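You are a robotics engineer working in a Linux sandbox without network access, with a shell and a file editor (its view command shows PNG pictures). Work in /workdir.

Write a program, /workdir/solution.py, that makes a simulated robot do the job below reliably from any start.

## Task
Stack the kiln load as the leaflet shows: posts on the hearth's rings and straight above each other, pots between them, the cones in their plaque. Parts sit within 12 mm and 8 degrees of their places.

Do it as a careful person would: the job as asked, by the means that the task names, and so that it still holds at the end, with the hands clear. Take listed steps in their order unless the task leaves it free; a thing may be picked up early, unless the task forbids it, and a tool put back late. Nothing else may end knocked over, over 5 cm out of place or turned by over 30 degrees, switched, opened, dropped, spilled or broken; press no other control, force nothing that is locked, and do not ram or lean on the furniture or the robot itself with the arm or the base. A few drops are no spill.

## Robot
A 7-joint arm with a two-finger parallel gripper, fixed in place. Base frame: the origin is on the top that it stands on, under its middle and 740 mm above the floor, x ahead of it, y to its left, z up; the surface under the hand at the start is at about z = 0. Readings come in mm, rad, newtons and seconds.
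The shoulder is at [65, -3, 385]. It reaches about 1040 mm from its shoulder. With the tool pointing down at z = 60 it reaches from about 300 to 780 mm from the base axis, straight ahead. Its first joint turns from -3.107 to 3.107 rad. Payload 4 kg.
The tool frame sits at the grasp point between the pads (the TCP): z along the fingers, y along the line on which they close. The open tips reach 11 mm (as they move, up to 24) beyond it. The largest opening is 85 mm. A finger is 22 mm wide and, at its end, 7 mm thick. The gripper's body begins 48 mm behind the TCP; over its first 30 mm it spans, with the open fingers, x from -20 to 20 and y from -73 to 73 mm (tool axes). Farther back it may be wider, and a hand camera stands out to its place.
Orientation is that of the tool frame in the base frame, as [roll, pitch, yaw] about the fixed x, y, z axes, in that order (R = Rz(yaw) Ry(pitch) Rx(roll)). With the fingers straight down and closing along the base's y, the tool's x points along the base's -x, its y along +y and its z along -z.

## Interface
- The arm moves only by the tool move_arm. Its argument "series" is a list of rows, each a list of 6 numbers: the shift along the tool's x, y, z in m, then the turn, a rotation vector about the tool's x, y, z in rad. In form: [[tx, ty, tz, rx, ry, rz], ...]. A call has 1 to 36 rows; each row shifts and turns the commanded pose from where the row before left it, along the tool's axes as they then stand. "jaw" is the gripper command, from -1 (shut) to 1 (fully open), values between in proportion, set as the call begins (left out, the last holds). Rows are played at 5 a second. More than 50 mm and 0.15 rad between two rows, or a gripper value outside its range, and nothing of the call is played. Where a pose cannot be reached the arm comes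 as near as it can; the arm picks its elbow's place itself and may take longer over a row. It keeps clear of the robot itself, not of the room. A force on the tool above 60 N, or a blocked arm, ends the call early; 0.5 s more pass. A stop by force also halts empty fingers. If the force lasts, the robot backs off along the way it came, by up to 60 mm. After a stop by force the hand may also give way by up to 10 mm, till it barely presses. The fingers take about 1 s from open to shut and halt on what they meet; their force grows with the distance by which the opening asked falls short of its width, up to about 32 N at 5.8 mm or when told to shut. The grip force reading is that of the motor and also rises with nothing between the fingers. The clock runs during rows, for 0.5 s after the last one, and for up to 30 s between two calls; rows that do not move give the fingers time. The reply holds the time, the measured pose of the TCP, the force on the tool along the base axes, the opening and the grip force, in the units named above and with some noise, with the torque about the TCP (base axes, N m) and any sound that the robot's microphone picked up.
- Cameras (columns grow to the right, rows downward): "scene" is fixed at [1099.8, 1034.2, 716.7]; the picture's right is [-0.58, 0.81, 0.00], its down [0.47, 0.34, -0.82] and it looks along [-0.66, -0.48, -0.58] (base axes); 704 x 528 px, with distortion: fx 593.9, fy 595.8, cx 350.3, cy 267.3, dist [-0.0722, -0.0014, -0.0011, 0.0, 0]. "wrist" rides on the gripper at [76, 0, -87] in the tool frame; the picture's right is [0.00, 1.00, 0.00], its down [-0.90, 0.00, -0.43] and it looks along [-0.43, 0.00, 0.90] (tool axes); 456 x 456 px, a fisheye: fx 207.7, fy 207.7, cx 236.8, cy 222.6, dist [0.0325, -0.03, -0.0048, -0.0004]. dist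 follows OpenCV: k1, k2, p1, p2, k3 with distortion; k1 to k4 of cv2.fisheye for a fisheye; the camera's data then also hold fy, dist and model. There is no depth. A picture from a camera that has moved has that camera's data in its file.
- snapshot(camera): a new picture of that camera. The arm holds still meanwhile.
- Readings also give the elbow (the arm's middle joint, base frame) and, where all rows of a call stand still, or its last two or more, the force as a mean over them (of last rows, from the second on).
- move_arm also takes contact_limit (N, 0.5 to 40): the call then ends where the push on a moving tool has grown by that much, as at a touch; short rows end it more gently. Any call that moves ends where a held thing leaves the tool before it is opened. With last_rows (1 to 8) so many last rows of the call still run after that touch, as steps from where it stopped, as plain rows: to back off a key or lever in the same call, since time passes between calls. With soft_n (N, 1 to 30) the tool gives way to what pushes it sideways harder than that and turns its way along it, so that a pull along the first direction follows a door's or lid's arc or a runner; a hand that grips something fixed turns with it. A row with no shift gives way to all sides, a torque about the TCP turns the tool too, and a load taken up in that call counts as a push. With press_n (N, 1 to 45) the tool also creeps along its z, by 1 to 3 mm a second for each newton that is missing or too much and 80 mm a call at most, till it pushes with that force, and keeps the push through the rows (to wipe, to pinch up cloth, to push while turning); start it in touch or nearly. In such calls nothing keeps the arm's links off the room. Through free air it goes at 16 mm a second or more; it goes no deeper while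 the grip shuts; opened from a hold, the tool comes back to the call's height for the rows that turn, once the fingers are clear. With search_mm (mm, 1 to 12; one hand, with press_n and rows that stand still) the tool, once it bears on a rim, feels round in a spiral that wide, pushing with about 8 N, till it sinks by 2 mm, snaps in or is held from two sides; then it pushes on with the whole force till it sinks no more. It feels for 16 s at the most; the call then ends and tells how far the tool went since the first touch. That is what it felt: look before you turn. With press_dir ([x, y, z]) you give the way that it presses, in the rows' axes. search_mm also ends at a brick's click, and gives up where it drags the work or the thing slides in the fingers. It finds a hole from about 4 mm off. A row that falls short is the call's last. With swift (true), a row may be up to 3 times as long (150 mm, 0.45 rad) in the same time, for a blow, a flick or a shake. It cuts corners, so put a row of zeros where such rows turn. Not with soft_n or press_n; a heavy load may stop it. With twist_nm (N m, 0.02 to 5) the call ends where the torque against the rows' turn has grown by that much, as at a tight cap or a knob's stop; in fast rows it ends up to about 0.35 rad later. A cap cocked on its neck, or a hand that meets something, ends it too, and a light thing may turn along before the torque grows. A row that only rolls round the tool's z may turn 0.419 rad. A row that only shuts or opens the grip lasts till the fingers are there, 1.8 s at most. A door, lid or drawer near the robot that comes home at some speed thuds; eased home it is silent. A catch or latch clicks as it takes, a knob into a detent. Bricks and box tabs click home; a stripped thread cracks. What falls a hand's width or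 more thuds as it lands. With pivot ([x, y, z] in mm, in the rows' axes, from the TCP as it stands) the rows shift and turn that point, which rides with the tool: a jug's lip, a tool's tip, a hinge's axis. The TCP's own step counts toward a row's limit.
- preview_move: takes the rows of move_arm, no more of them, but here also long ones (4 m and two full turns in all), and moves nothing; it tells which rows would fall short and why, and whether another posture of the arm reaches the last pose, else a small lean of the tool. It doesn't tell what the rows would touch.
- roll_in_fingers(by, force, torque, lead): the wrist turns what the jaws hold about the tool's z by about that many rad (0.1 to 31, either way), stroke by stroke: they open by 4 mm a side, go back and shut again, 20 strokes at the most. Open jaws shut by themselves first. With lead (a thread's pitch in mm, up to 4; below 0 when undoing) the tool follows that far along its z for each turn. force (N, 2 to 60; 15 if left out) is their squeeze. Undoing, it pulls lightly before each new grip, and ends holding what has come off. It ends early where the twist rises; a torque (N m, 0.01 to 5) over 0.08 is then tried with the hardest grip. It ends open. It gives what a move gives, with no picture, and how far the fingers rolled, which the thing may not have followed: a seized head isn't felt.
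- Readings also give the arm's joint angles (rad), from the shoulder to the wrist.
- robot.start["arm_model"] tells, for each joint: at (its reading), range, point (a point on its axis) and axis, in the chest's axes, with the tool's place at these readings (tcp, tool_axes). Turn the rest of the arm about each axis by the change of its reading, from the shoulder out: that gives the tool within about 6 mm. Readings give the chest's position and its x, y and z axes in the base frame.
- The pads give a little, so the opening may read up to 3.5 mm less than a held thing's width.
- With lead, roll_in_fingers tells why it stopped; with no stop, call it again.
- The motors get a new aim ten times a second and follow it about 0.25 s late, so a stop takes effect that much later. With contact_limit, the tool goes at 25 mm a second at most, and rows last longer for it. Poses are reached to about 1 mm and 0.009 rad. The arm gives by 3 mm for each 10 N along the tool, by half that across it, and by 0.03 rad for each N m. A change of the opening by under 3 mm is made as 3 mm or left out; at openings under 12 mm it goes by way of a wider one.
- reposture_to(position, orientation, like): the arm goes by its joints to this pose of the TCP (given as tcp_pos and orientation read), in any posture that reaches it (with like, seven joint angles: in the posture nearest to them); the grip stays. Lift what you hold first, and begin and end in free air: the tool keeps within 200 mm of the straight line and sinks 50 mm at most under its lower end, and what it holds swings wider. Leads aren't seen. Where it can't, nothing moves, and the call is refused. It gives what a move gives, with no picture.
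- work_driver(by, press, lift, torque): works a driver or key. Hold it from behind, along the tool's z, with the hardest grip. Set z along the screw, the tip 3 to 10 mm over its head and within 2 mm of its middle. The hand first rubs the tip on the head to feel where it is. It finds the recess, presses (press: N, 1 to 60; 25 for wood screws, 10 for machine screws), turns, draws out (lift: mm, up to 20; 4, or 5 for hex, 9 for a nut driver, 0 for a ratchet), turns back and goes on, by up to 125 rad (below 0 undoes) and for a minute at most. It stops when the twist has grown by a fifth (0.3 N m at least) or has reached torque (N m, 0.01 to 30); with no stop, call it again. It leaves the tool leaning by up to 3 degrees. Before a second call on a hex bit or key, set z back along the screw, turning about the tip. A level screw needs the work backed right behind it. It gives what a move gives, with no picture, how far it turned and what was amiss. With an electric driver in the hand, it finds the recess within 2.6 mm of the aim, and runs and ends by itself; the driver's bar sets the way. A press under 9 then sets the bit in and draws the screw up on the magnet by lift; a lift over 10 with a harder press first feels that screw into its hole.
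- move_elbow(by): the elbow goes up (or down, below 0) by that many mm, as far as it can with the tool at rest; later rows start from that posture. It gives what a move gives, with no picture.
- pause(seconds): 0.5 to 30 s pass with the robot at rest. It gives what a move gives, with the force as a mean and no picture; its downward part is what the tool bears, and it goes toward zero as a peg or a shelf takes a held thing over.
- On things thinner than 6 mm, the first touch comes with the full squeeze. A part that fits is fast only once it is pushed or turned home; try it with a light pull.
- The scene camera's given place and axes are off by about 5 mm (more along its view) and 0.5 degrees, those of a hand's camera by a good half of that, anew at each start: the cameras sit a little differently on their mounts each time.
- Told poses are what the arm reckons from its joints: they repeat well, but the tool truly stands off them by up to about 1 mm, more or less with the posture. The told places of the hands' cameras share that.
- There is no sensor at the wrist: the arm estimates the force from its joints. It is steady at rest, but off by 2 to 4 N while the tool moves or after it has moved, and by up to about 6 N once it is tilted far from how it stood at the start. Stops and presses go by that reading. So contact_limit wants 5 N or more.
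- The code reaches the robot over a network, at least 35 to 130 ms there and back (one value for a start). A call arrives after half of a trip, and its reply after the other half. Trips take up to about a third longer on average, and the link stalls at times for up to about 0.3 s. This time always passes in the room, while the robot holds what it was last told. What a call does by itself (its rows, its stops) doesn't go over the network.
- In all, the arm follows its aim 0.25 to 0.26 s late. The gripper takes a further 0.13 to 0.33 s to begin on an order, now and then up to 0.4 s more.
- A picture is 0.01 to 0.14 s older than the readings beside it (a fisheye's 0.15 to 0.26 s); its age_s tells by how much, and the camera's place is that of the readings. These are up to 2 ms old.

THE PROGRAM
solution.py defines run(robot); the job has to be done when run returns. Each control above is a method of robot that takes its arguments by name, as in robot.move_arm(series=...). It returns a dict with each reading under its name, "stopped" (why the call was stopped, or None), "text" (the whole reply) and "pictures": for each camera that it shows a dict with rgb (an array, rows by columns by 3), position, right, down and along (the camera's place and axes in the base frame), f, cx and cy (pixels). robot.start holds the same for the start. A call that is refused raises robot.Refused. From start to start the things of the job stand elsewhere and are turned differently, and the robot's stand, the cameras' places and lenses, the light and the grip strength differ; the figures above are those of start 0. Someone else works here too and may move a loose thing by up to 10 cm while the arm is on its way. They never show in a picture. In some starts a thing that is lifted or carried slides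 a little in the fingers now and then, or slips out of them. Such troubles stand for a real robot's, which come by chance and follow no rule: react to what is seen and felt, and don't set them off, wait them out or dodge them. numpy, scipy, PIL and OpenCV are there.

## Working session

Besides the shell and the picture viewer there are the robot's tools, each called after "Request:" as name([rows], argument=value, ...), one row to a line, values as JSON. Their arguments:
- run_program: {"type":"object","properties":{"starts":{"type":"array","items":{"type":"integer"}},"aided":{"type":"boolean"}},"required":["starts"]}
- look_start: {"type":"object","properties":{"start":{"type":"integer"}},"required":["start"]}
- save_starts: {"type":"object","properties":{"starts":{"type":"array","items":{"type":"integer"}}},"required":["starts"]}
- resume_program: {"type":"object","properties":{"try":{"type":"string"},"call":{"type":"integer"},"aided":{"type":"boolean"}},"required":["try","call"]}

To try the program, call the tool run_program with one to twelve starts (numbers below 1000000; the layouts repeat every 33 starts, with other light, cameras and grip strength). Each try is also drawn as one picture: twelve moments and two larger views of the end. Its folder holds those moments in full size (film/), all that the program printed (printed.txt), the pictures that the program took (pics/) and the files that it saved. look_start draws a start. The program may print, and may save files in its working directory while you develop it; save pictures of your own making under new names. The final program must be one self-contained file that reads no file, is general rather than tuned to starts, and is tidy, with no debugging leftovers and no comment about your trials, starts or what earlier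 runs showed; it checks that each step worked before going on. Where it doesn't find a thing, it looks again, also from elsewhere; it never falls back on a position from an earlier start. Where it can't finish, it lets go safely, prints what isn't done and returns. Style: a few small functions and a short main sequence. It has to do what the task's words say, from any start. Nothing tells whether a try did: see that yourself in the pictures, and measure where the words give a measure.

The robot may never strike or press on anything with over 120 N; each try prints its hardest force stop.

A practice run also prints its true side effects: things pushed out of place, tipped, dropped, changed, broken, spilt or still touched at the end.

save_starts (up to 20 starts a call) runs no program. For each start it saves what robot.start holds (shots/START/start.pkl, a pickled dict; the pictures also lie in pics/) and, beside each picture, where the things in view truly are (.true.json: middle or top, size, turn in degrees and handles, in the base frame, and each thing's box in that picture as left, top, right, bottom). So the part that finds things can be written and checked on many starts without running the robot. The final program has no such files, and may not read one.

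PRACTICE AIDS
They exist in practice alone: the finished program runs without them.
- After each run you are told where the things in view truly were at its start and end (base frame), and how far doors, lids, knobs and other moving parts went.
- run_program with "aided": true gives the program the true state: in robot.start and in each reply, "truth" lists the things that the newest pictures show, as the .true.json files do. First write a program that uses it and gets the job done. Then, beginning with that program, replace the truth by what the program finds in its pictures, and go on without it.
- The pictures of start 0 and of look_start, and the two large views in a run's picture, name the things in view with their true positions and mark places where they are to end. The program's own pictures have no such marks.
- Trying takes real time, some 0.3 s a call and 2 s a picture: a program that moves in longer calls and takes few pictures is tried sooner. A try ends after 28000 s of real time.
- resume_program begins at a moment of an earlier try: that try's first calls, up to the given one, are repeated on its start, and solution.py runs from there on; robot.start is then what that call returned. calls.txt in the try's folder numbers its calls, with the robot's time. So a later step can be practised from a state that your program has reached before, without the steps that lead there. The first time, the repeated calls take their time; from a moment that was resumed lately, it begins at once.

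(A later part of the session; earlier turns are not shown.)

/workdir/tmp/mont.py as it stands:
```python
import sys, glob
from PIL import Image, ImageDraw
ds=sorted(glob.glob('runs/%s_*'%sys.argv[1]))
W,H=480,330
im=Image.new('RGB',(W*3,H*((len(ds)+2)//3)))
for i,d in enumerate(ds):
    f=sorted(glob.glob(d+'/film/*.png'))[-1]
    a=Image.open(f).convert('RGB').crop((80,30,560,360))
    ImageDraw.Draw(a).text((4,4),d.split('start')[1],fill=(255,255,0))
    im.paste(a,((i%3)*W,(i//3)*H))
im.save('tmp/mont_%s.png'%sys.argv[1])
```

Request:
run_program(starts=[2140,2141,2142,2143,2144,2145,2146,2147,2148,2149,2150,2168])

```text
start 2140: the program ran to its end; ended at 782 s after 410 calls; force stops 0; side effects: none; picture: runs/051_start2140/film.png
truly, at the start (base frame, mm): tall kiln post middle [598.0, 325.0, 42.0], turned -180.0 degrees; sake cup middle [669.0, 308.0, 35.0], turned 110.0 degrees; tall kiln post middle [598.0, 400.0, 42.0], turned -180.0 degrees; sake cup middle [663.0, 407.0, 35.0], turned -180.0 degrees; tall kiln post middle [598.0, 475.0, 42.0], turned -180.0 degrees; sake cup middle [663.0, 489.0, 35.0], turned -180.0 degrees; round kiln shelf middle [800.0, 380.0, 56.0], turned -180.0 degrees; short kiln post middle [302.0, 325.0, 32.0], turned 180.0 degrees; sauce dish middle [237.0, 325.0, 26.0], turned -180.0 degrees; short kiln post middle [302.0, 400.0, 32.0], turned 180.0 degrees; sauce dish middle [220.0, 417.0, 26.0], turned -111.0 degrees; short kiln post middle [285.0, 494.0, 32.0], turned -125.0 degrees; sauce dish middle [162.0, 598.0, 26.0], turned -177.0 degrees; round kiln shelf middle [100.0, 380.0, 56.0], turned -180.0 degrees; bud vase middle [435.0, 613.0, 43.0], turned 6.0 degrees; bud vase middle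 [662.0, 581.0, 43.0], turned 4.0 degrees
truly, at the end (base frame, mm): sake cup middle [404.0, 374.0, 71.0], turned 120.0 degrees; tall kiln post middle [392.0, 435.0, 78.0], turned -180.0 degrees; round kiln shelf middle [450.0, 399.0, 112.0], turned 107.0 degrees; short kiln post middle [393.0, 435.0, 136.0], turned 150.0 degrees; sauce dish middle [403.0, 376.0, 130.0], turned 120.0 degrees; round kiln shelf middle [451.0, 402.0, 160.0], turned 24.0 degrees; bud vase middle [494.0, 374.0, 195.0], turned -9.0 degrees; bud vase middle [405.0, 375.0, 195.0], turned 48.0 degrees; cone plaque middle [450.0, 445.0, 172.0], turned 180.0 degrees; yellow witness cone middle [488.0, 445.0, 204.0], turned 60.0 degrees; orange witness cone middle [449.0, 449.0, 204.0], turned -180.0 degrees; purple witness cone middle [416.0, 445.0, 204.0], turned 60.0 degrees; kiln hearth middle [450.0, 400.0, 30.0], turned -180.0 degrees; kiln ware board middle [450.0, 450.0, 26.0], turned 180.0 degrees; kiln leaflet middle [402.0, 132.0, 133.0], turned -171.0 degrees
The kiln load is stacked.

start 2141: the program ran to its end; ended at 801 s after 431 calls; force stops 0; side effects: none; picture: runs/051_start2141/film.png
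truly, at the start (base frame, mm): tall kiln post middle [598.0, 225.0, 42.0], turned -180.0 degrees; sake cup middle [663.0, 225.0, 35.0], turned 180.0 degrees; tall kiln post middle [598.0, 300.0, 42.0], turned -180.0 degrees; sake cup middle [662.0, 291.0, 35.0], turned -11.0 degrees; tall kiln post middle [598.0, 375.0, 42.0], turned -180.0 degrees; sake cup middle [663.0, 389.0, 35.0], turned -180.0 degrees; round kiln shelf middle [800.0, 280.0, 56.0], turned -180.0 degrees; short kiln post middle [302.0, 225.0, 32.0], turned 180.0 degrees; sauce dish middle [213.0, 203.0, 26.0], turned 156.0 degrees; short kiln post middle [302.0, 300.0, 32.0], turned 180.0 degrees; sauce dish middle [214.0, 309.0, 26.0], turned -22.0 degrees; short kiln post middle [302.0, 375.0, 32.0], turned -180.0 degrees; sauce dish middle [237.0, 389.0, 26.0], turned -180.0 degrees; round kiln shelf middle [100.0, 280.0, 56.0], turned -180.0 degrees; bud vase middle [838.0, 450.0, 43.0], turned 84.0 degrees; bud vase middle [696.0, 513.0, 43.0], turned 138.0 degrees
truly, at the end (base frame, mm): tall kiln post middle [392.0, 335.0, 78.0], turned -165.0 degrees; sake cup middle [404.0, 275.0, 71.0], turned -11.0 degrees; round kiln shelf middle [449.0, 301.0, 112.0], turned -159.0 degrees; short kiln post middle [392.0, 334.0, 136.0], turned 165.0 degrees; sauce dish middle [404.0, 275.0, 130.0], turned -82.0 degrees; round kiln shelf middle [450.0, 301.0, 160.0], turned 66.0 degrees; bud vase middle [404.0, 275.0, 195.0], turned 163.0 degrees; bud vase middle [494.0, 274.0, 195.0], turned 154.0 degrees; cone plaque middle [450.0, 344.0, 172.0], turned 0.0 degrees; yellow witness cone middle [487.0, 344.0, 204.0], turned 60.0 degrees; orange witness cone middle [449.0, 347.0, 204.0],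 turned 179.0 degrees; purple witness cone middle [414.0, 348.0, 204.0], turned 180.0 degrees; kiln hearth middle [450.0, 300.0, 30.0], turned 180.0 degrees; kiln ware board middle [450.0, 350.0, 26.0], turned 180.0 degrees; kiln leaflet middle [479.0, 38.0, 133.0], turned -175.0 degrees
The kiln load is stacked.

start 2142: the program ran to its end; ended at 818 s after 438 calls; force stops 0; side effects: none; picture: runs/051_start2142/film.png
truly, at the start (base frame, mm): tall kiln post middle [598.0, 325.0, 42.0], turned 180.0 degrees; sake cup middle [663.0, 325.0, 35.0], turned 180.0 degrees; tall kiln post middle [598.0, 400.0, 42.0], turned 180.0 degrees; sake cup middle [663.0, 407.0, 35.0], turned 180.0 degrees; tall kiln post middle [598.0, 475.0, 42.0], turned 180.0 degrees; sake cup middle [663.0, 489.0, 35.0], turned 180.0 degrees; round kiln shelf middle [800.0, 380.0, 56.0], turned 180.0 degrees; short kiln post middle [302.0, 325.0, 32.0], turned 180.0 degrees; sauce dish middle [185.0, 274.0, 21.0], turned -10.0 degrees; short kiln post middle [302.0, 400.0, 32.0], turned 180.0 degrees; sauce dish middle [237.0, 407.0, 26.0], turned 180.0 degrees; short kiln post middle [287.0, 493.0, 32.0], turned 71.0 degrees; sauce dish middle [393.0, 600.0, 26.0], turned 109.0 degrees; round kiln shelf middle [100.0, 380.0, 56.0], turned 180.0 degrees; bud vase middle [751.0, 597.0, 43.0], turned 89.0 degrees; bud vase middle [825.0, 540.0, 43.0], turned 180.0 degrees
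truly, at the end (base frame, mm): sake cup middle [404.0, 372.0, 71.0], turned 120.0 degrees; tall kiln post middle [392.0, 433.0, 78.0], turned -180.0 degrees; round kiln shelf middle [448.0, 401.0, 112.0], turned -162.0 degrees; short kiln post middle [392.0, 435.0, 136.0], turned 150.0 degrees; sauce dish middle [404.0, 373.0, 130.0], turned 150.0 degrees; round kiln shelf middle [448.0, 399.0, 160.0], turned 24.0 degrees; bud vase middle [494.0, 374.0, 195.0], turned 80.0 degrees; bud vase middle [403.0, 375.0, 195.0], turned -90.0 degrees; cone plaque middle [451.0, 443.0, 172.0], turned -180.0 degrees; yellow witness cone middle [487.0, 445.0, 204.0], turned -180.0 degrees; orange witness cone middle [452.0, 445.0, 204.0], turned 180.0 degrees; purple witness cone middle [416.0, 445.0, 204.0], turned 180.0 degrees; kiln hearth middle [450.0, 400.0, 30.0], turned 180.0 degrees; kiln ware board middle [450.0, 450.0, 26.0], turned -180.0 degrees; kiln leaflet middle [501.0, 157.0, 133.0], turned 176.0 degrees
Looking again: the vase is not where it was.
The kiln load is stacked.

start 2143: the program ran to its end; ended at 836 s after 455 calls; force stops 0; side effects: none; picture: runs/051_start2143/film.png
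truly, at the start (base frame, mm): tall kiln post middle [548.0, 275.0, 42.0], turned -180.0 degrees; sake cup middle [673.0, 200.0, 23.0], turned -89.0 degrees; tall kiln post middle [548.0, 350.0, 42.0], turned -180.0 degrees; sake cup middle [613.0, 357.0, 35.0], turned -180.0 degrees; tall kiln post middle [542.0, 407.0, 42.0], turned 81.0 degrees; sake cup middle [613.0, 439.0, 35.0], turned -180.0 degrees; round kiln shelf middle [750.0, 330.0, 56.0], turned -180.0 degrees; short kiln post middle [252.0, 275.0, 32.0], turned 180.0 degrees; sauce dish middle [187.0, 275.0, 26.0], turned -180.0 degrees; short kiln post middle [252.0, 350.0, 32.0], turned 180.0 degrees; sauce dish middle [397.0, 525.0, 26.0], turned -104.0 degrees; short kiln post middle [252.0, 425.0, 32.0], turned -180.0 degrees; sauce dish middle [181.0, 348.0, 26.0], turned 141.0 degrees; round kiln shelf middle [50.0, 330.0, 56.0], turned -180.0 degrees; bud vase middle [757.0, 547.0, 43.0], turned 117.0 degrees; bud vase middle [629.0, 508.0, 43.0], turned 168.0 degrees
truly, at the end (base frame, mm): sake cup middle [355.0, 323.0, 71.0], turned -60.0 degrees; tall kiln post middle [344.0, 384.0, 78.0], turned -165.0 degrees; round kiln shelf middle [403.0, 351.0, 112.0], turned 101.0 degrees; short kiln post middle [345.0, 385.0, 136.0], turned 165.0 degrees; sauce dish middle [355.0, 325.0, 130.0], turned 67.0 degrees; round kiln shelf middle [403.0, 349.0, 160.0], turned 8.0 degrees; bud vase middle [355.0, 324.0, 195.0], turned -152.0 degrees; bud vase middle [446.0, 323.0, 195.0], turned 153.0 degrees; cone plaque middle [401.0, 394.0, 172.0], turned 179.0 degrees; yellow witness cone middle [438.0, 397.0, 204.0], turned -180.0 degrees; orange witness cone middle [401.0, 398.0, 204.0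], turned 180.0 degrees; purple witness cone middle [364.0, 397.0, 204.0], turned 180.0 degrees; kiln hearth middle [400.0, 350.0, 30.0], turned 180.0 degrees; kiln ware board middle [400.0, 400.0, 26.0], turned 180.0 degrees; kiln leaflet middle [389.0, 58.0, 133.0], turned 170.0 degrees
The kiln load is stacked.

start 2144: the program ran to its end; ended at 763 s after 407 calls; force stops 0; side effects: none; picture: runs/051_start2144/film.png
truly, at the start (base frame, mm): tall kiln post middle [598.0, 225.0, 42.0], turned -180.0 degrees; sake cup middle [663.0, 225.0, 35.0], turned -180.0 degrees; tall kiln post middle [598.0, 300.0, 42.0], turned -180.0 degrees; sake cup middle [654.0, 291.0, 35.0], turned 75.0 degrees; tall kiln post middle [598.0, 375.0, 42.0], turned -180.0 degrees; sake cup middle [663.0, 389.0, 35.0], turned -180.0 degrees; round kiln shelf middle [800.0, 280.0, 56.0], turned -180.0 degrees; short kiln post middle [302.0, 225.0, 32.0], turned -180.0 degrees; sauce dish middle [237.0, 225.0, 26.0], turned -180.0 degrees; short kiln post middle [302.0, 300.0, 32.0], turned 180.0 degrees; sauce dish middle [219.0, 334.0, 26.0], turned 89.0 degrees; short kiln post middle [302.0, 375.0, 32.0], turned -180.0 degrees; sauce dish middle [404.0, 528.0, 20.0], turned 28.0 degrees; round kiln shelf middle [100.0, 280.0, 56.0], turned -180.0 degrees; bud vase middle [542.0, 497.0, 43.0], turned 54.0 degrees; bud vase middle [825.0, 440.0, 43.0], turned -180.0 degrees
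truly, at the end (base frame, mm): tall kiln post middle [393.0, 335.0, 78.0], turned -165.0 degrees; sake cup middle [404.0, 274.0, 71.0], turned 75.0 degrees; round kiln shelf middle [448.0, 302.0, 112.0], turned -159.0 degrees; short kiln post middle [393.0, 334.0, 136.0], turned 164.0 degrees; sauce dish middle [404.0, 276.0, 130.0], turned 65.0 degrees; round kiln shelf middle [448.0, 306.0, 160.0], turned 17.0 degrees; bud vase middle [494.0, 273.0, 195.0], turned 38.0 degrees; bud vase middle [404.0, 275.0, 195.0], turned -105.0 degrees; cone plaque middle [451.0, 344.0, 172.0], turned 180.0 degrees; yellow witness cone middle [487.0, 348.0, 204.0], turned 180.0 degrees; orange witness cone middle [451.0, 349.0, 204.0], turned -180.0 degrees; purple witness cone middle [415.0, 348.0, 204.0], turned 180.0 degrees; kiln hearth middle [450.0, 300.0, 30.0], turned -180.0 degrees; kiln ware board middle [450.0, 350.0, 26.0], turned -180.0 degrees; kiln leaflet middle [480.0, 15.0, 133.0], turned 166.0 degrees
The kiln load is stacked.

start 2145: the program ran to its end; ended at 766 s after 403 calls; force stops 0; side effects: none; picture: runs/051_start2145/film.png
truly, at the start (base frame, mm): tall kiln post middle [598.0, 325.0, 42.0], turned -180.0 degrees; sake cup middle [745.0, 252.0, 23.0], turned -97.0 degrees; tall kiln post middle [598.0, 400.0, 42.0], turned -180.0 degrees; sake cup middle [668.0, 368.0, 35.0], turned -172.0 degrees; tall kiln post middle [598.0, 475.0, 42.0], turned -180.0 degrees; sake cup middle [663.0, 489.0, 35.0], turned -180.0 degrees; round kiln shelf middle [800.0, 380.0, 56.0], turned -180.0 degrees; short kiln post middle [302.0, 325.0, 32.0], turned 180.0 degrees; sauce dish middle [208.0, 313.0, 26.0], turned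 -96.0 degrees; short kiln post middle [302.0, 400.0, 32.0], turned 180.0 degrees; sauce dish middle [210.0, 486.0, 26.0], turned -26.0 degrees; short kiln post middle [302.0, 475.0, 32.0], turned -180.0 degrees; sauce dish middle [82.0, 601.0, 26.0], turned 149.0 degrees; round kiln shelf middle [100.0, 380.0, 56.0], turned -180.0 degrees; bud vase middle [706.0, 574.0, 43.0], turned -104.0 degrees; bud vase middle [610.0, 591.0, 43.0], turned 169.0 degrees
truly, at the end (base frame, mm): sake cup middle [404.0, 374.0, 71.0], turned 128.0 degrees; tall kiln post middle [393.0, 433.0, 78.0], turned -179.0 degrees; round kiln shelf middle [448.0, 401.0, 112.0], turned -163.0 degrees; short kiln post middle [393.0, 435.0, 136.0], turned 150.0 degrees; sauce dish middle [403.0, 375.0, 130.0], turned -110.0 degrees; round kiln shelf middle [449.0, 400.0, 160.0], turned 15.0 degrees; bud vase middle [405.0, 374.0, 195.0], turned -44.0 degrees; bud vase middle [496.0, 373.0, 195.0], turned 154.0 degrees; cone plaque middle [451.0, 442.0, 172.0], turned 0.0 degrees; yellow witness cone middle [488.0, 444.0, 204.0], turned 179.0 degrees; orange witness cone middle [451.0, 444.0, 204.0], turned -180.0 degrees; purple witness cone middle [416.0, 444.0, 204.0], turned 178.0 degrees; kiln hearth middle [450.0, 400.0, 30.0], turned -180.0 degrees; kiln ware board middle [450.0, 450.0, 26.0], turned -180.0 degrees; kiln leaflet middle [486.0, 161.0, 133.0], turned 180.0 degrees
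The kiln load is stacked.

start 2146: the program ran to its end; ended at 938 s after 500 calls; force stops 0; side effects: none; picture: runs/051_start2146/film.png
truly, at the start (base frame, mm): tall kiln post middle [594.0, 312.0, 42.0], turned 73.0 degrees; sake cup middle [661.0, 310.0, 35.0], turned -93.0 degrees; tall kiln post middle [598.0, 400.0, 42.0], turned -180.0 degrees; sake cup middle [663.0, 407.0, 35.0], turned -180.0 degrees; tall kiln post middle [598.0, 475.0, 42.0], turned -180.0 degrees; sake cup middle [663.0, 489.0, 35.0], turned -180.0 degrees; round kiln shelf middle [800.0, 380.0, 56.0], turned -180.0 degrees; short kiln post middle [302.0, 325.0, 32.0], turned 180.0 degrees; sauce dish middle [208.0, 320.0, 26.0], turned -154.0 degrees; short kiln post middle [302.0, 400.0, 32.0], turned 180.0 degrees; sauce dish middle [127.0, 626.0, 21.0], turned -171.0 degrees; short kiln post middle [285.0, 462.0, 32.0], turned -149.0 degrees; sauce dish middle [415.0, 595.0, 26.0], turned 0.0 degrees; round kiln shelf middle [100.0, 380.0, 56.0], turned -180.0 degrees; bud vase middle [643.0, 583.0, 43.0], turned 62.0 degrees; bud vase middle [718.0, 603.0, 43.0], turned -32.0 degrees
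truly, at the end (base frame, mm): sake cup middle [450.0, 454.0, 71.0], turned -78.0 degrees; tall kiln post middle [507.0, 435.0, 78.0], turned -162.0 degrees; sake cup middle [404.0, 375.0, 71.0], turned -105.0 degrees; tall kiln post middle [392.0, 435.0, 78.0], turned 180.0 degrees; round kiln shelf middle [450.0, 399.0, 112.0], turned 101.0 degrees; short kiln post middle [393.0, 435.0, 136.0], turned 165.0 degrees; sauce dish middle [403.0, 377.0, 130.0], turned -157.0 degrees; round kiln shelf middle [451.0, 402.0, 160.0], turned 24.0 degrees; bud vase middle [494.0, 374.0, 195.0], turned 47.0 degrees; bud vase middle [405.0, 376.0, 195.0], turned 28.0 degrees; cone plaque middle [450.0, 445.0, 172.0], turned -180.0 degrees; yellow witness cone middle [485.0, 447.0, 204.0], turned 179.0 degrees; orange witness cone middle [450.0, 448.0, 204.0], turned -180.0 degrees; purple witness cone middle [413.0, 444.0, 204.0], turned -60.0 degrees; kiln hearth middle [450.0, 400.0, 30.0], turned -180.0 degrees; kiln ware board middle [450.0, 450.0, 26.0], turned -180.0 degrees
Looking again: stopped in row 4: the held thing left the tool; the commanded pose is now the measured one.
Looking again: stopped in row 4: the held thing left the tool; the commanded pose is now the measured one.
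The kiln load is stacked.

start 2147: the program ran to its end; ended at 844 s after 434 calls; force stops 0; side effects: none; picture: runs/051_start2147/film.png
truly, at the start (base frame, mm): tall kiln post middle [598.0, 325.0, 42.0], turned -180.0 degrees; sake cup middle [663.0, 325.0, 35.0], turned 180.0 degrees; tall kiln post middle [593.0, 420.0, 42.0], turned -91.0 degrees; sake cup middle [663.0, 407.0, 35.0], turned -180.0 degrees; tall kiln post middle [598.0, 475.0, 42.0], turned -180.0 degrees; sake cup middle [663.0, 489.0, 35.0], turned -180.0 degrees; round kiln shelf middle [800.0, 380.0, 56.0], turned -180.0 degrees; short kiln post middle [302.0, 325.0, 32.0], turned 180.0 degrees; sauce dish middle [183.0, 274.0, 21.0], turned -105.0 degrees; short kiln post middle [302.0, 400.0, 32.0], turned 180.0 degrees; sauce dish middle [417.0, 589.0, 26.0], turned -157.0 degrees; short kiln post middle [302.0, 475.0, 32.0], turned -180.0 degrees; sauce dish middle [132.0, 628.0, 20.0], turned 109.0 degrees; round kiln shelf middle [100.0, 380.0, 56.0], turned -180.0 degrees; bud vase middle [514.0, 570.0, 43.0], turned -67.0 degrees; bud vase middle [665.0, 572.0, 43.0], turned -116.0 degrees
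truly, at the end (base frame, mm): tall kiln post middle [507.0, 436.0, 78.0], turned -91.0 degrees; sake cup middle [404.0, 374.0, 71.0], turned 120.0 degrees; tall kiln post middle [392.0, 435.0, 78.0], turned -165.0 degrees; round kiln shelf middle [449.0, 402.0, 112.0], turned -163.0 degrees; short kiln post middle [392.0, 435.0, 136.0], turned 165.0 degrees; sauce dish middle [403.0, 376.0, 130.0], turned 120.0 degrees; round kiln shelf middle [455.0, 404.0, 160.0], turned 26.0 degrees; bud vase middle [495.0, 374.0, 195.0], turned -90.0 degrees; bud vase middle [405.0, 375.0, 195.0], turned -130.0 degrees; cone plaque middle [450.0, 445.0, 172.0], turned -180.0 degrees; yellow witness cone middle [486.0, 449.0, 204.0], turned 180.0 degrees; orange witness cone middle [451.0, 448.0, 204.0], turned 179.0 degrees; purple witness cone middle [415.0, 448.0, 204.0], turned -180.0 degrees; kiln hearth middle [450.0, 400.0, 30.0], turned -180.0 degrees; kiln ware board middle [450.0, 450.0, 26.0], turned -180.0 degrees; kiln leaflet middle [449.0, 132.0, 133.0], turned 174.0 degrees
Looking again: stopped in row 6: the held thing left the tool; the commanded pose is now the measured one.
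The kiln load is stacked.

start 2148: the program ran to its end; ended at 748 s after 407 calls; force stops 0; side effects: none; picture: runs/051_start2148/film.png
truly, at the start (base frame, mm): tall kiln post middle [498.0, 325.0, 42.0], turned -180.0 degrees; sake cup middle [563.0, 325.0, 35.0], turned 180.0 degrees; tall kiln post middle [498.0, 400.0, 42.0], turned -180.0 degrees; sake cup middle [567.0, 468.0, 35.0], turned -13.0 degrees; tall kiln post middle [498.0, 475.0, 42.0], turned -180.0 degrees; sake cup middle [628.0, 250.0, 23.0], turned 175.0 degrees; round kiln shelf middle [700.0, 380.0, 56.0], turned -180.0 degrees; short kiln post middle [202.0, 325.0, 32.0], turned 180.0 degrees; sauce dish middle [111.0, 326.0, 26.0], turned 93.0 degrees; short kiln post middle [202.0, 400.0, 32.0], turned 180.0 degrees; sauce dish middle [137.0, 407.0, 26.0], turned -180.0 degrees; short kiln post middle [202.0, 475.0, 32.0], turned -180.0 degrees; sauce dish middle [282.0, 590.0, 26.0], turned -83.0 degrees; round kiln shelf middle [0.0, 380.0, 56.0], turned -180.0 degrees; bud vase middle [569.0, 600.0, 43.0], turned -134.0 degrees; bud vase middle [725.0, 561.0, 43.0], turned -36.0 degrees
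truly, at the end (base frame, mm): tall kiln post middle [293.0, 434.0, 78.0], turned -165.0 degrees; sake cup middle [349.0, 453.0, 71.0], turned -13.0 degrees; tall kiln post middle [408.0, 434.0, 78.0], turned -179.0 degrees; sake cup middle [305.0, 374.0, 71.0], turned -154.0 degrees; round kiln shelf middle [351.0, 400.0, 112.0], turned 95.0 degrees; short kiln post middle [293.0, 435.0, 136.0], turned 150.0 degrees; sauce dish middle [304.0, 375.0, 130.0], turned 150.0 degrees; round kiln shelf middle [352.0, 401.0, 160.0], turned 2.0 degrees; bud vase middle [395.0, 373.0, 195.0], turned -134.0 degrees; bud vase middle [304.0, 374.0, 195.0], turned 55.0 degrees; cone plaque middle [349.0, 444.0, 172.0], turned -180.0 degrees; yellow witness cone middle [383.0, 443.0, 204.0], turned -60.0 degrees; orange witness cone middle [348.0, 448.0, 204.0], turned -179.0 degrees; purple witness cone middle [312.0, 447.0, 204.0], turned -180.0 degrees; kiln hearth middle [350.0, 400.0, 30.0], turned -180.0 degrees; kiln ware board middle [350.0, 450.0, 26.0], turned 180.0 degrees
The kiln load is stacked.

start 2149: the program ran to its end; ended at 781 s after 406 calls; force stops 0; side effects: none; picture: runs/051_start2149/film.png
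truly, at the start (base frame, mm): tall kiln post middle [591.0, 242.0, 42.0], turned 73.0 degrees; sake cup middle [663.0, 225.0, 35.0], turned -180.0 degrees; tall kiln post middle [608.0, 289.0, 42.0], turned 164.0 degrees; sake cup middle [663.0, 307.0, 35.0], turned -180.0 degrees; tall kiln post middle [604.0, 366.0, 42.0], turned -178.0 degrees; sake cup middle [663.0, 389.0, 35.0], turned -180.0 degrees; round kiln shelf middle [800.0, 280.0, 56.0], turned -180.0 degrees; short kiln post middle [302.0, 225.0, 32.0], turned 180.0 degrees; sauce dish middle [228.0, 194.0, 26.0], turned 81.0 degrees; short kiln post middle [302.0, 300.0, 32.0], turned 180.0 degrees; sauce dish middle [237.0, 307.0, 26.0], turned -180.0 degrees; short kiln post middle [302.0, 375.0, 32.0], turned -180.0 degrees; sauce dish middle [378.0, 487.0, 26.0], turned 94.0 degrees; round kiln shelf middle [100.0, 280.0, 56.0], turned -180.0 degrees; bud vase middle [635.0, 497.0, 43.0], turned 140.0 degrees; bud vase middle [806.0, 423.0, 43.0], turned -52.0 degrees
truly, at the end (base frame, mm): sake cup middle [405.0, 275.0, 71.0], turned -165.0 degrees; tall kiln post middle [394.0, 333.0, 78.0], turned 179.0 degrees; round kiln shelf middle [448.0, 300.0, 112.0], turned -160.0 degrees; short kiln post middle [394.0, 333.0, 136.0], turned 164.0 degrees; sauce dish middle [404.0, 275.0, 130.0], turned 120.0 degrees; round kiln shelf middle [450.0, 305.0, 160.0], turned 23.0 degrees; bud vase middle [496.0, 273.0, 195.0], turned 125.0 degrees; bud vase middle [406.0, 273.0, 195.0], turned 36.0 degrees; cone plaque middle [450.0, 343.0, 172.0], turned -180.0 degrees; yellow witness cone middle [487.0, 347.0, 204.0], turned 180.0 degrees; orange witness cone middle [450.0, 348.0, 204.0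], turned 180.0 degrees; purple witness cone middle [414.0, 347.0, 204.0], turned 180.0 degrees; kiln hearth middle [450.0, 300.0, 30.0], turned -180.0 degrees; kiln ware board middle [450.0, 350.0, 26.0], turned 180.0 degrees; kiln leaflet middle [495.0, 37.0, 133.0], turned -173.0 degrees
The kiln load is stacked.

start 2150: the program ran to its end; ended at 882 s after 469 calls; force stops 0; side effects: none; picture: runs/051_start2150/film.png
truly, at the start (base frame, mm): tall kiln post middle [598.0, 325.0, 42.0], turned -180.0 degrees; sake cup middle [663.0, 302.0, 35.0], turned -114.0 degrees; tall kiln post middle [598.0, 400.0, 42.0], turned -180.0 degrees; sake cup middle [663.0, 407.0, 35.0], turned 180.0 degrees; tall kiln post middle [598.0, 475.0, 42.0], turned -180.0 degrees; sake cup middle [663.0, 489.0, 35.0], turned 180.0 degrees; round kiln shelf middle [800.0, 380.0, 56.0], turned -180.0 degrees; short kiln post middle [302.0, 325.0, 32.0], turned 180.0 degrees; sauce dish middle [167.0, 273.0, 20.0], turned -8.0 degrees; short kiln post middle [302.0, 400.0, 32.0], turned 180.0 degrees; sauce dish middle [237.0, 407.0, 26.0], turned -180.0 degrees; short kiln post middle [302.0, 475.0, 32.0], turned 180.0 degrees; sauce dish middle [237.0, 489.0, 26.0], turned -180.0 degrees; round kiln shelf middle [100.0, 380.0, 56.0], turned -180.0 degrees; bud vase middle [681.0, 595.0, 43.0], turned 82.0 degrees; bud vase middle [531.0, 593.0, 43.0], turned -49.0 degrees
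truly, at the end (base frame, mm): sake cup middle [405.0, 373.0, 71.0], turned 120.0 degrees; tall kiln post middle [393.0, 434.0, 78.0], turned -180.0 degrees; round kiln shelf middle [455.0, 400.0, 112.0], turned -163.0 degrees; short kiln post middle [393.0, 434.0, 136.0], turned 147.0 degrees; sauce dish middle [405.0, 374.0, 130.0], turned 150.0 degrees; round kiln shelf middle [449.0, 401.0, 160.0], turned 35.0 degrees; bud vase middle [406.0, 373.0, 195.0], turned 37.0 degrees; bud vase middle [494.0, 374.0, 195.0], turned -64.0 degrees; cone plaque middle [451.0, 443.0, 172.0], turned 0.0 degrees; yellow witness cone middle [487.0, 446.0, 204.0], turned -179.0 degrees; orange witness cone middle [450.0, 445.0, 204.0], turned -180.0 degrees; purple witness cone middle [412.0, 441.0, 204.0], turned -60.0 degrees; kiln hearth middle [450.0, 400.0, 30.0], turned -180.0 degrees; kiln ware board middle [450.0, 450.0, 26.0], turned -180.0 degrees; kiln leaflet middle [494.0, 121.0, 133.0], turned -174.0 degrees
Looking again: stopped in row 6: the held thing left the tool; the commanded pose is now the measured one.
The kiln load is stacked.

start 2168: the program ran to its end; ended at 787 s after 418 calls; force stops 0; side effects: none; picture: runs/051_start2168/film.png
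truly, at the start (base frame, mm): tall kiln post middle [598.0, 310.0, 42.0], turned -77.0 degrees; sake cup middle [665.0, 314.0, 35.0], turned 139.0 degrees; tall kiln post middle [598.0, 400.0, 42.0], turned -180.0 degrees; sake cup middle [663.0, 407.0, 35.0], turned -180.0 degrees; tall kiln post middle [598.0, 475.0, 42.0], turned -180.0 degrees; sake cup middle [776.0, 514.0, 35.0], turned -142.0 degrees; round kiln shelf middle [800.0, 380.0, 56.0], turned -180.0 degrees; short kiln post middle [302.0, 325.0, 32.0], turned 180.0 degrees; sauce dish middle [237.0, 325.0, 26.0], turned -180.0 degrees; short kiln post middle [302.0, 400.0, 32.0], turned 180.0 degrees; sauce dish middle [237.0, 407.0, 26.0], turned -180.0 degrees; short kiln post middle [302.0, 475.0, 32.0], turned -180.0 degrees; sauce dish middle [448.0, 584.0, 26.0], turned 79.0 degrees; round kiln shelf middle [100.0, 380.0, 56.0], turned -180.0 degrees; bud vase middle [774.0, 585.0, 43.0], turned -175.0 degrees; bud vase middle [668.0, 593.0, 43.0], turned -48.0 degrees
truly, at the end (base frame, mm): sake cup middle [405.0, 375.0, 71.0], turned 120.0 degrees; tall kiln post middle [394.0, 434.0, 78.0], turned -179.0 degrees; round kiln shelf middle [451.0, 401.0, 112.0], turned -168.0 degrees; short kiln post middle [394.0, 436.0, 136.0], turned 150.0 degrees; sauce dish middle [406.0, 375.0, 130.0], turned 62.0 degrees; round kiln shelf middle [453.0, 402.0, 160.0], turned 21.0 degrees; bud vase middle [408.0, 374.0, 195.0], turned -100.0 degrees; bud vase middle [496.0, 373.0, 195.0], turned -48.0 degrees; cone plaque middle [450.0, 445.0, 172.0], turned -180.0 degrees; yellow witness cone middle [487.0, 449.0, 204.0], turned -180.0 degrees; orange witness cone middle [450.0, 446.0,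 204.0], turned 180.0 degrees; purple witness cone middle [414.0, 447.0, 204.0], turned 180.0 degrees; kiln hearth middle [450.0, 400.0, 30.0], turned -180.0 degrees; kiln ware board middle [450.0, 450.0, 26.0], turned -180.0 degrees; kiln leaflet middle [407.0, 136.0, 133.0], turned -178.0 degrees
The kiln load is stacked.
```

```bash
cd /workdir && md5sum solution.py tmp/final_v17.py runs/051_start2140/solution.py && python3 tmp/mont.py 051 && grep -n -i -E "DEV|say\(|DROP|truth|open\(|pickle" solution.py; awk 'length>120' solution.py | wc -l
```

```text
e440db90472b04bd879f9489dacf47ec  solution.py
e440db90472b04bd879f9489dacf47ec  tmp/final_v17.py
e440db90472b04bd879f9489dacf47ec  runs/051_start2140/solution.py
0
```

View /workdir/tmp/mont_051.png

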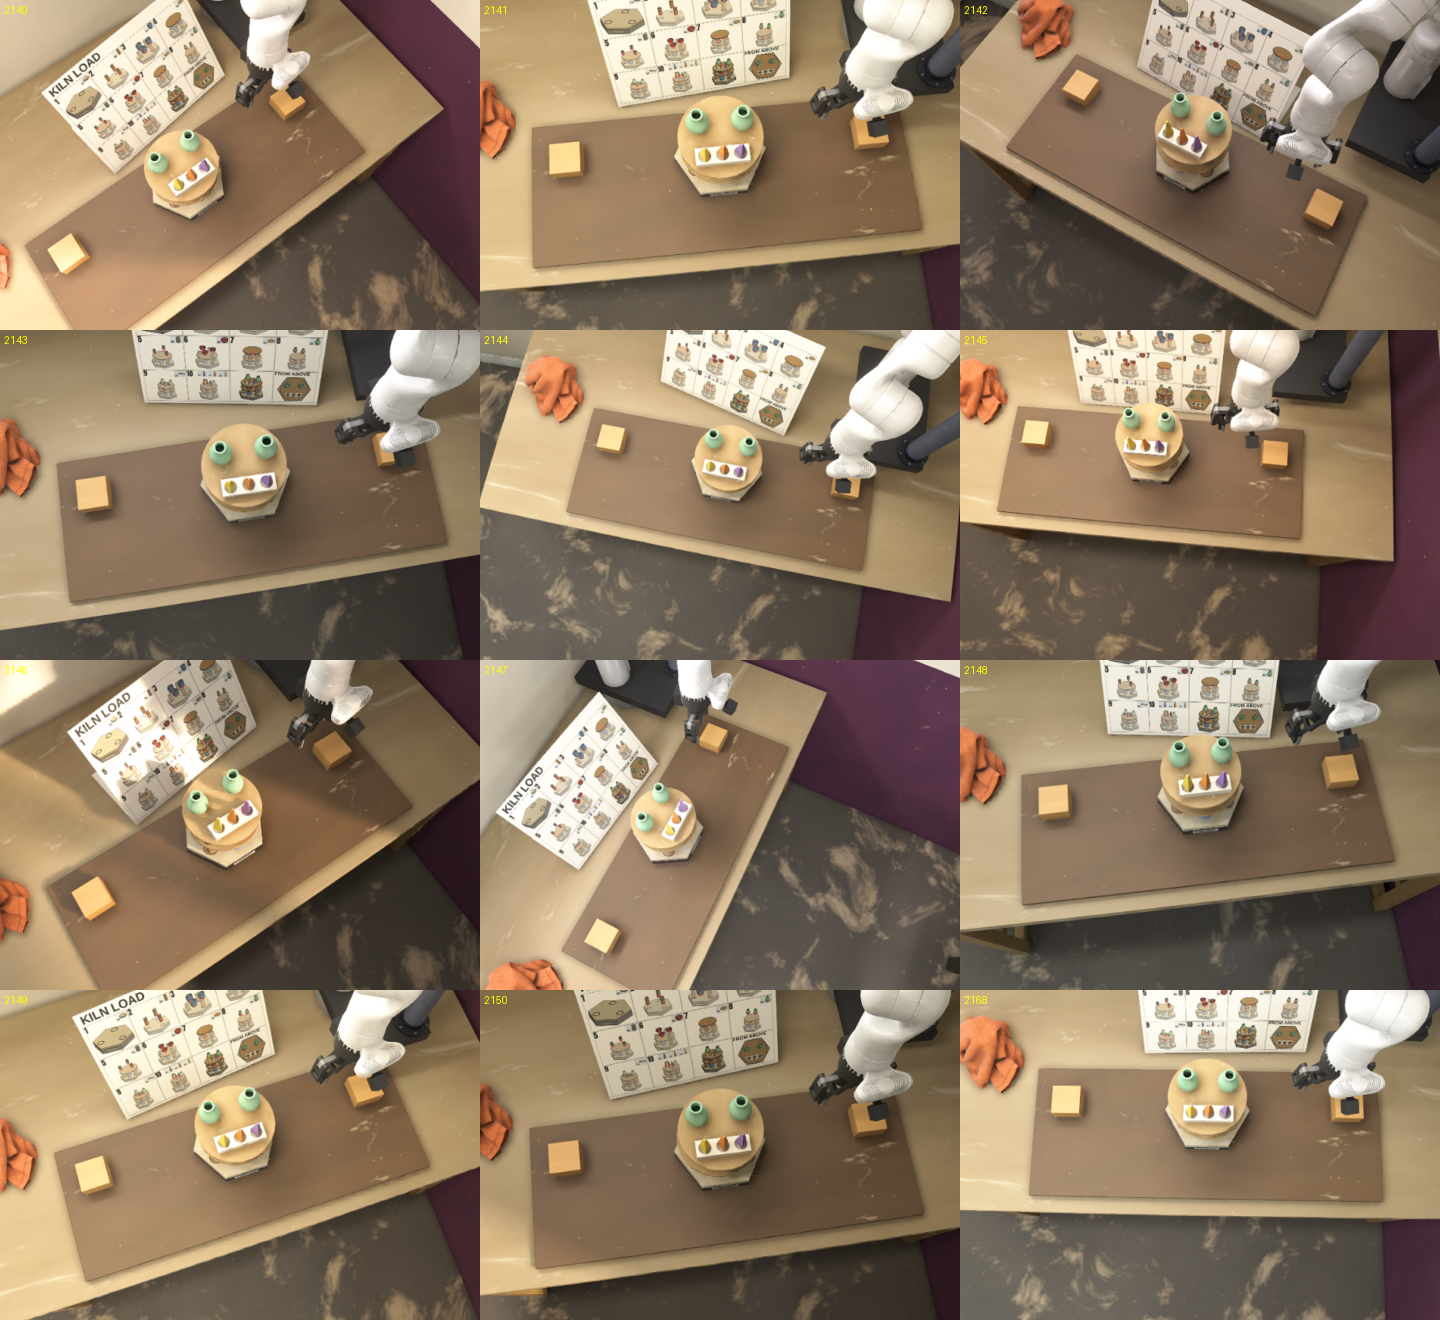

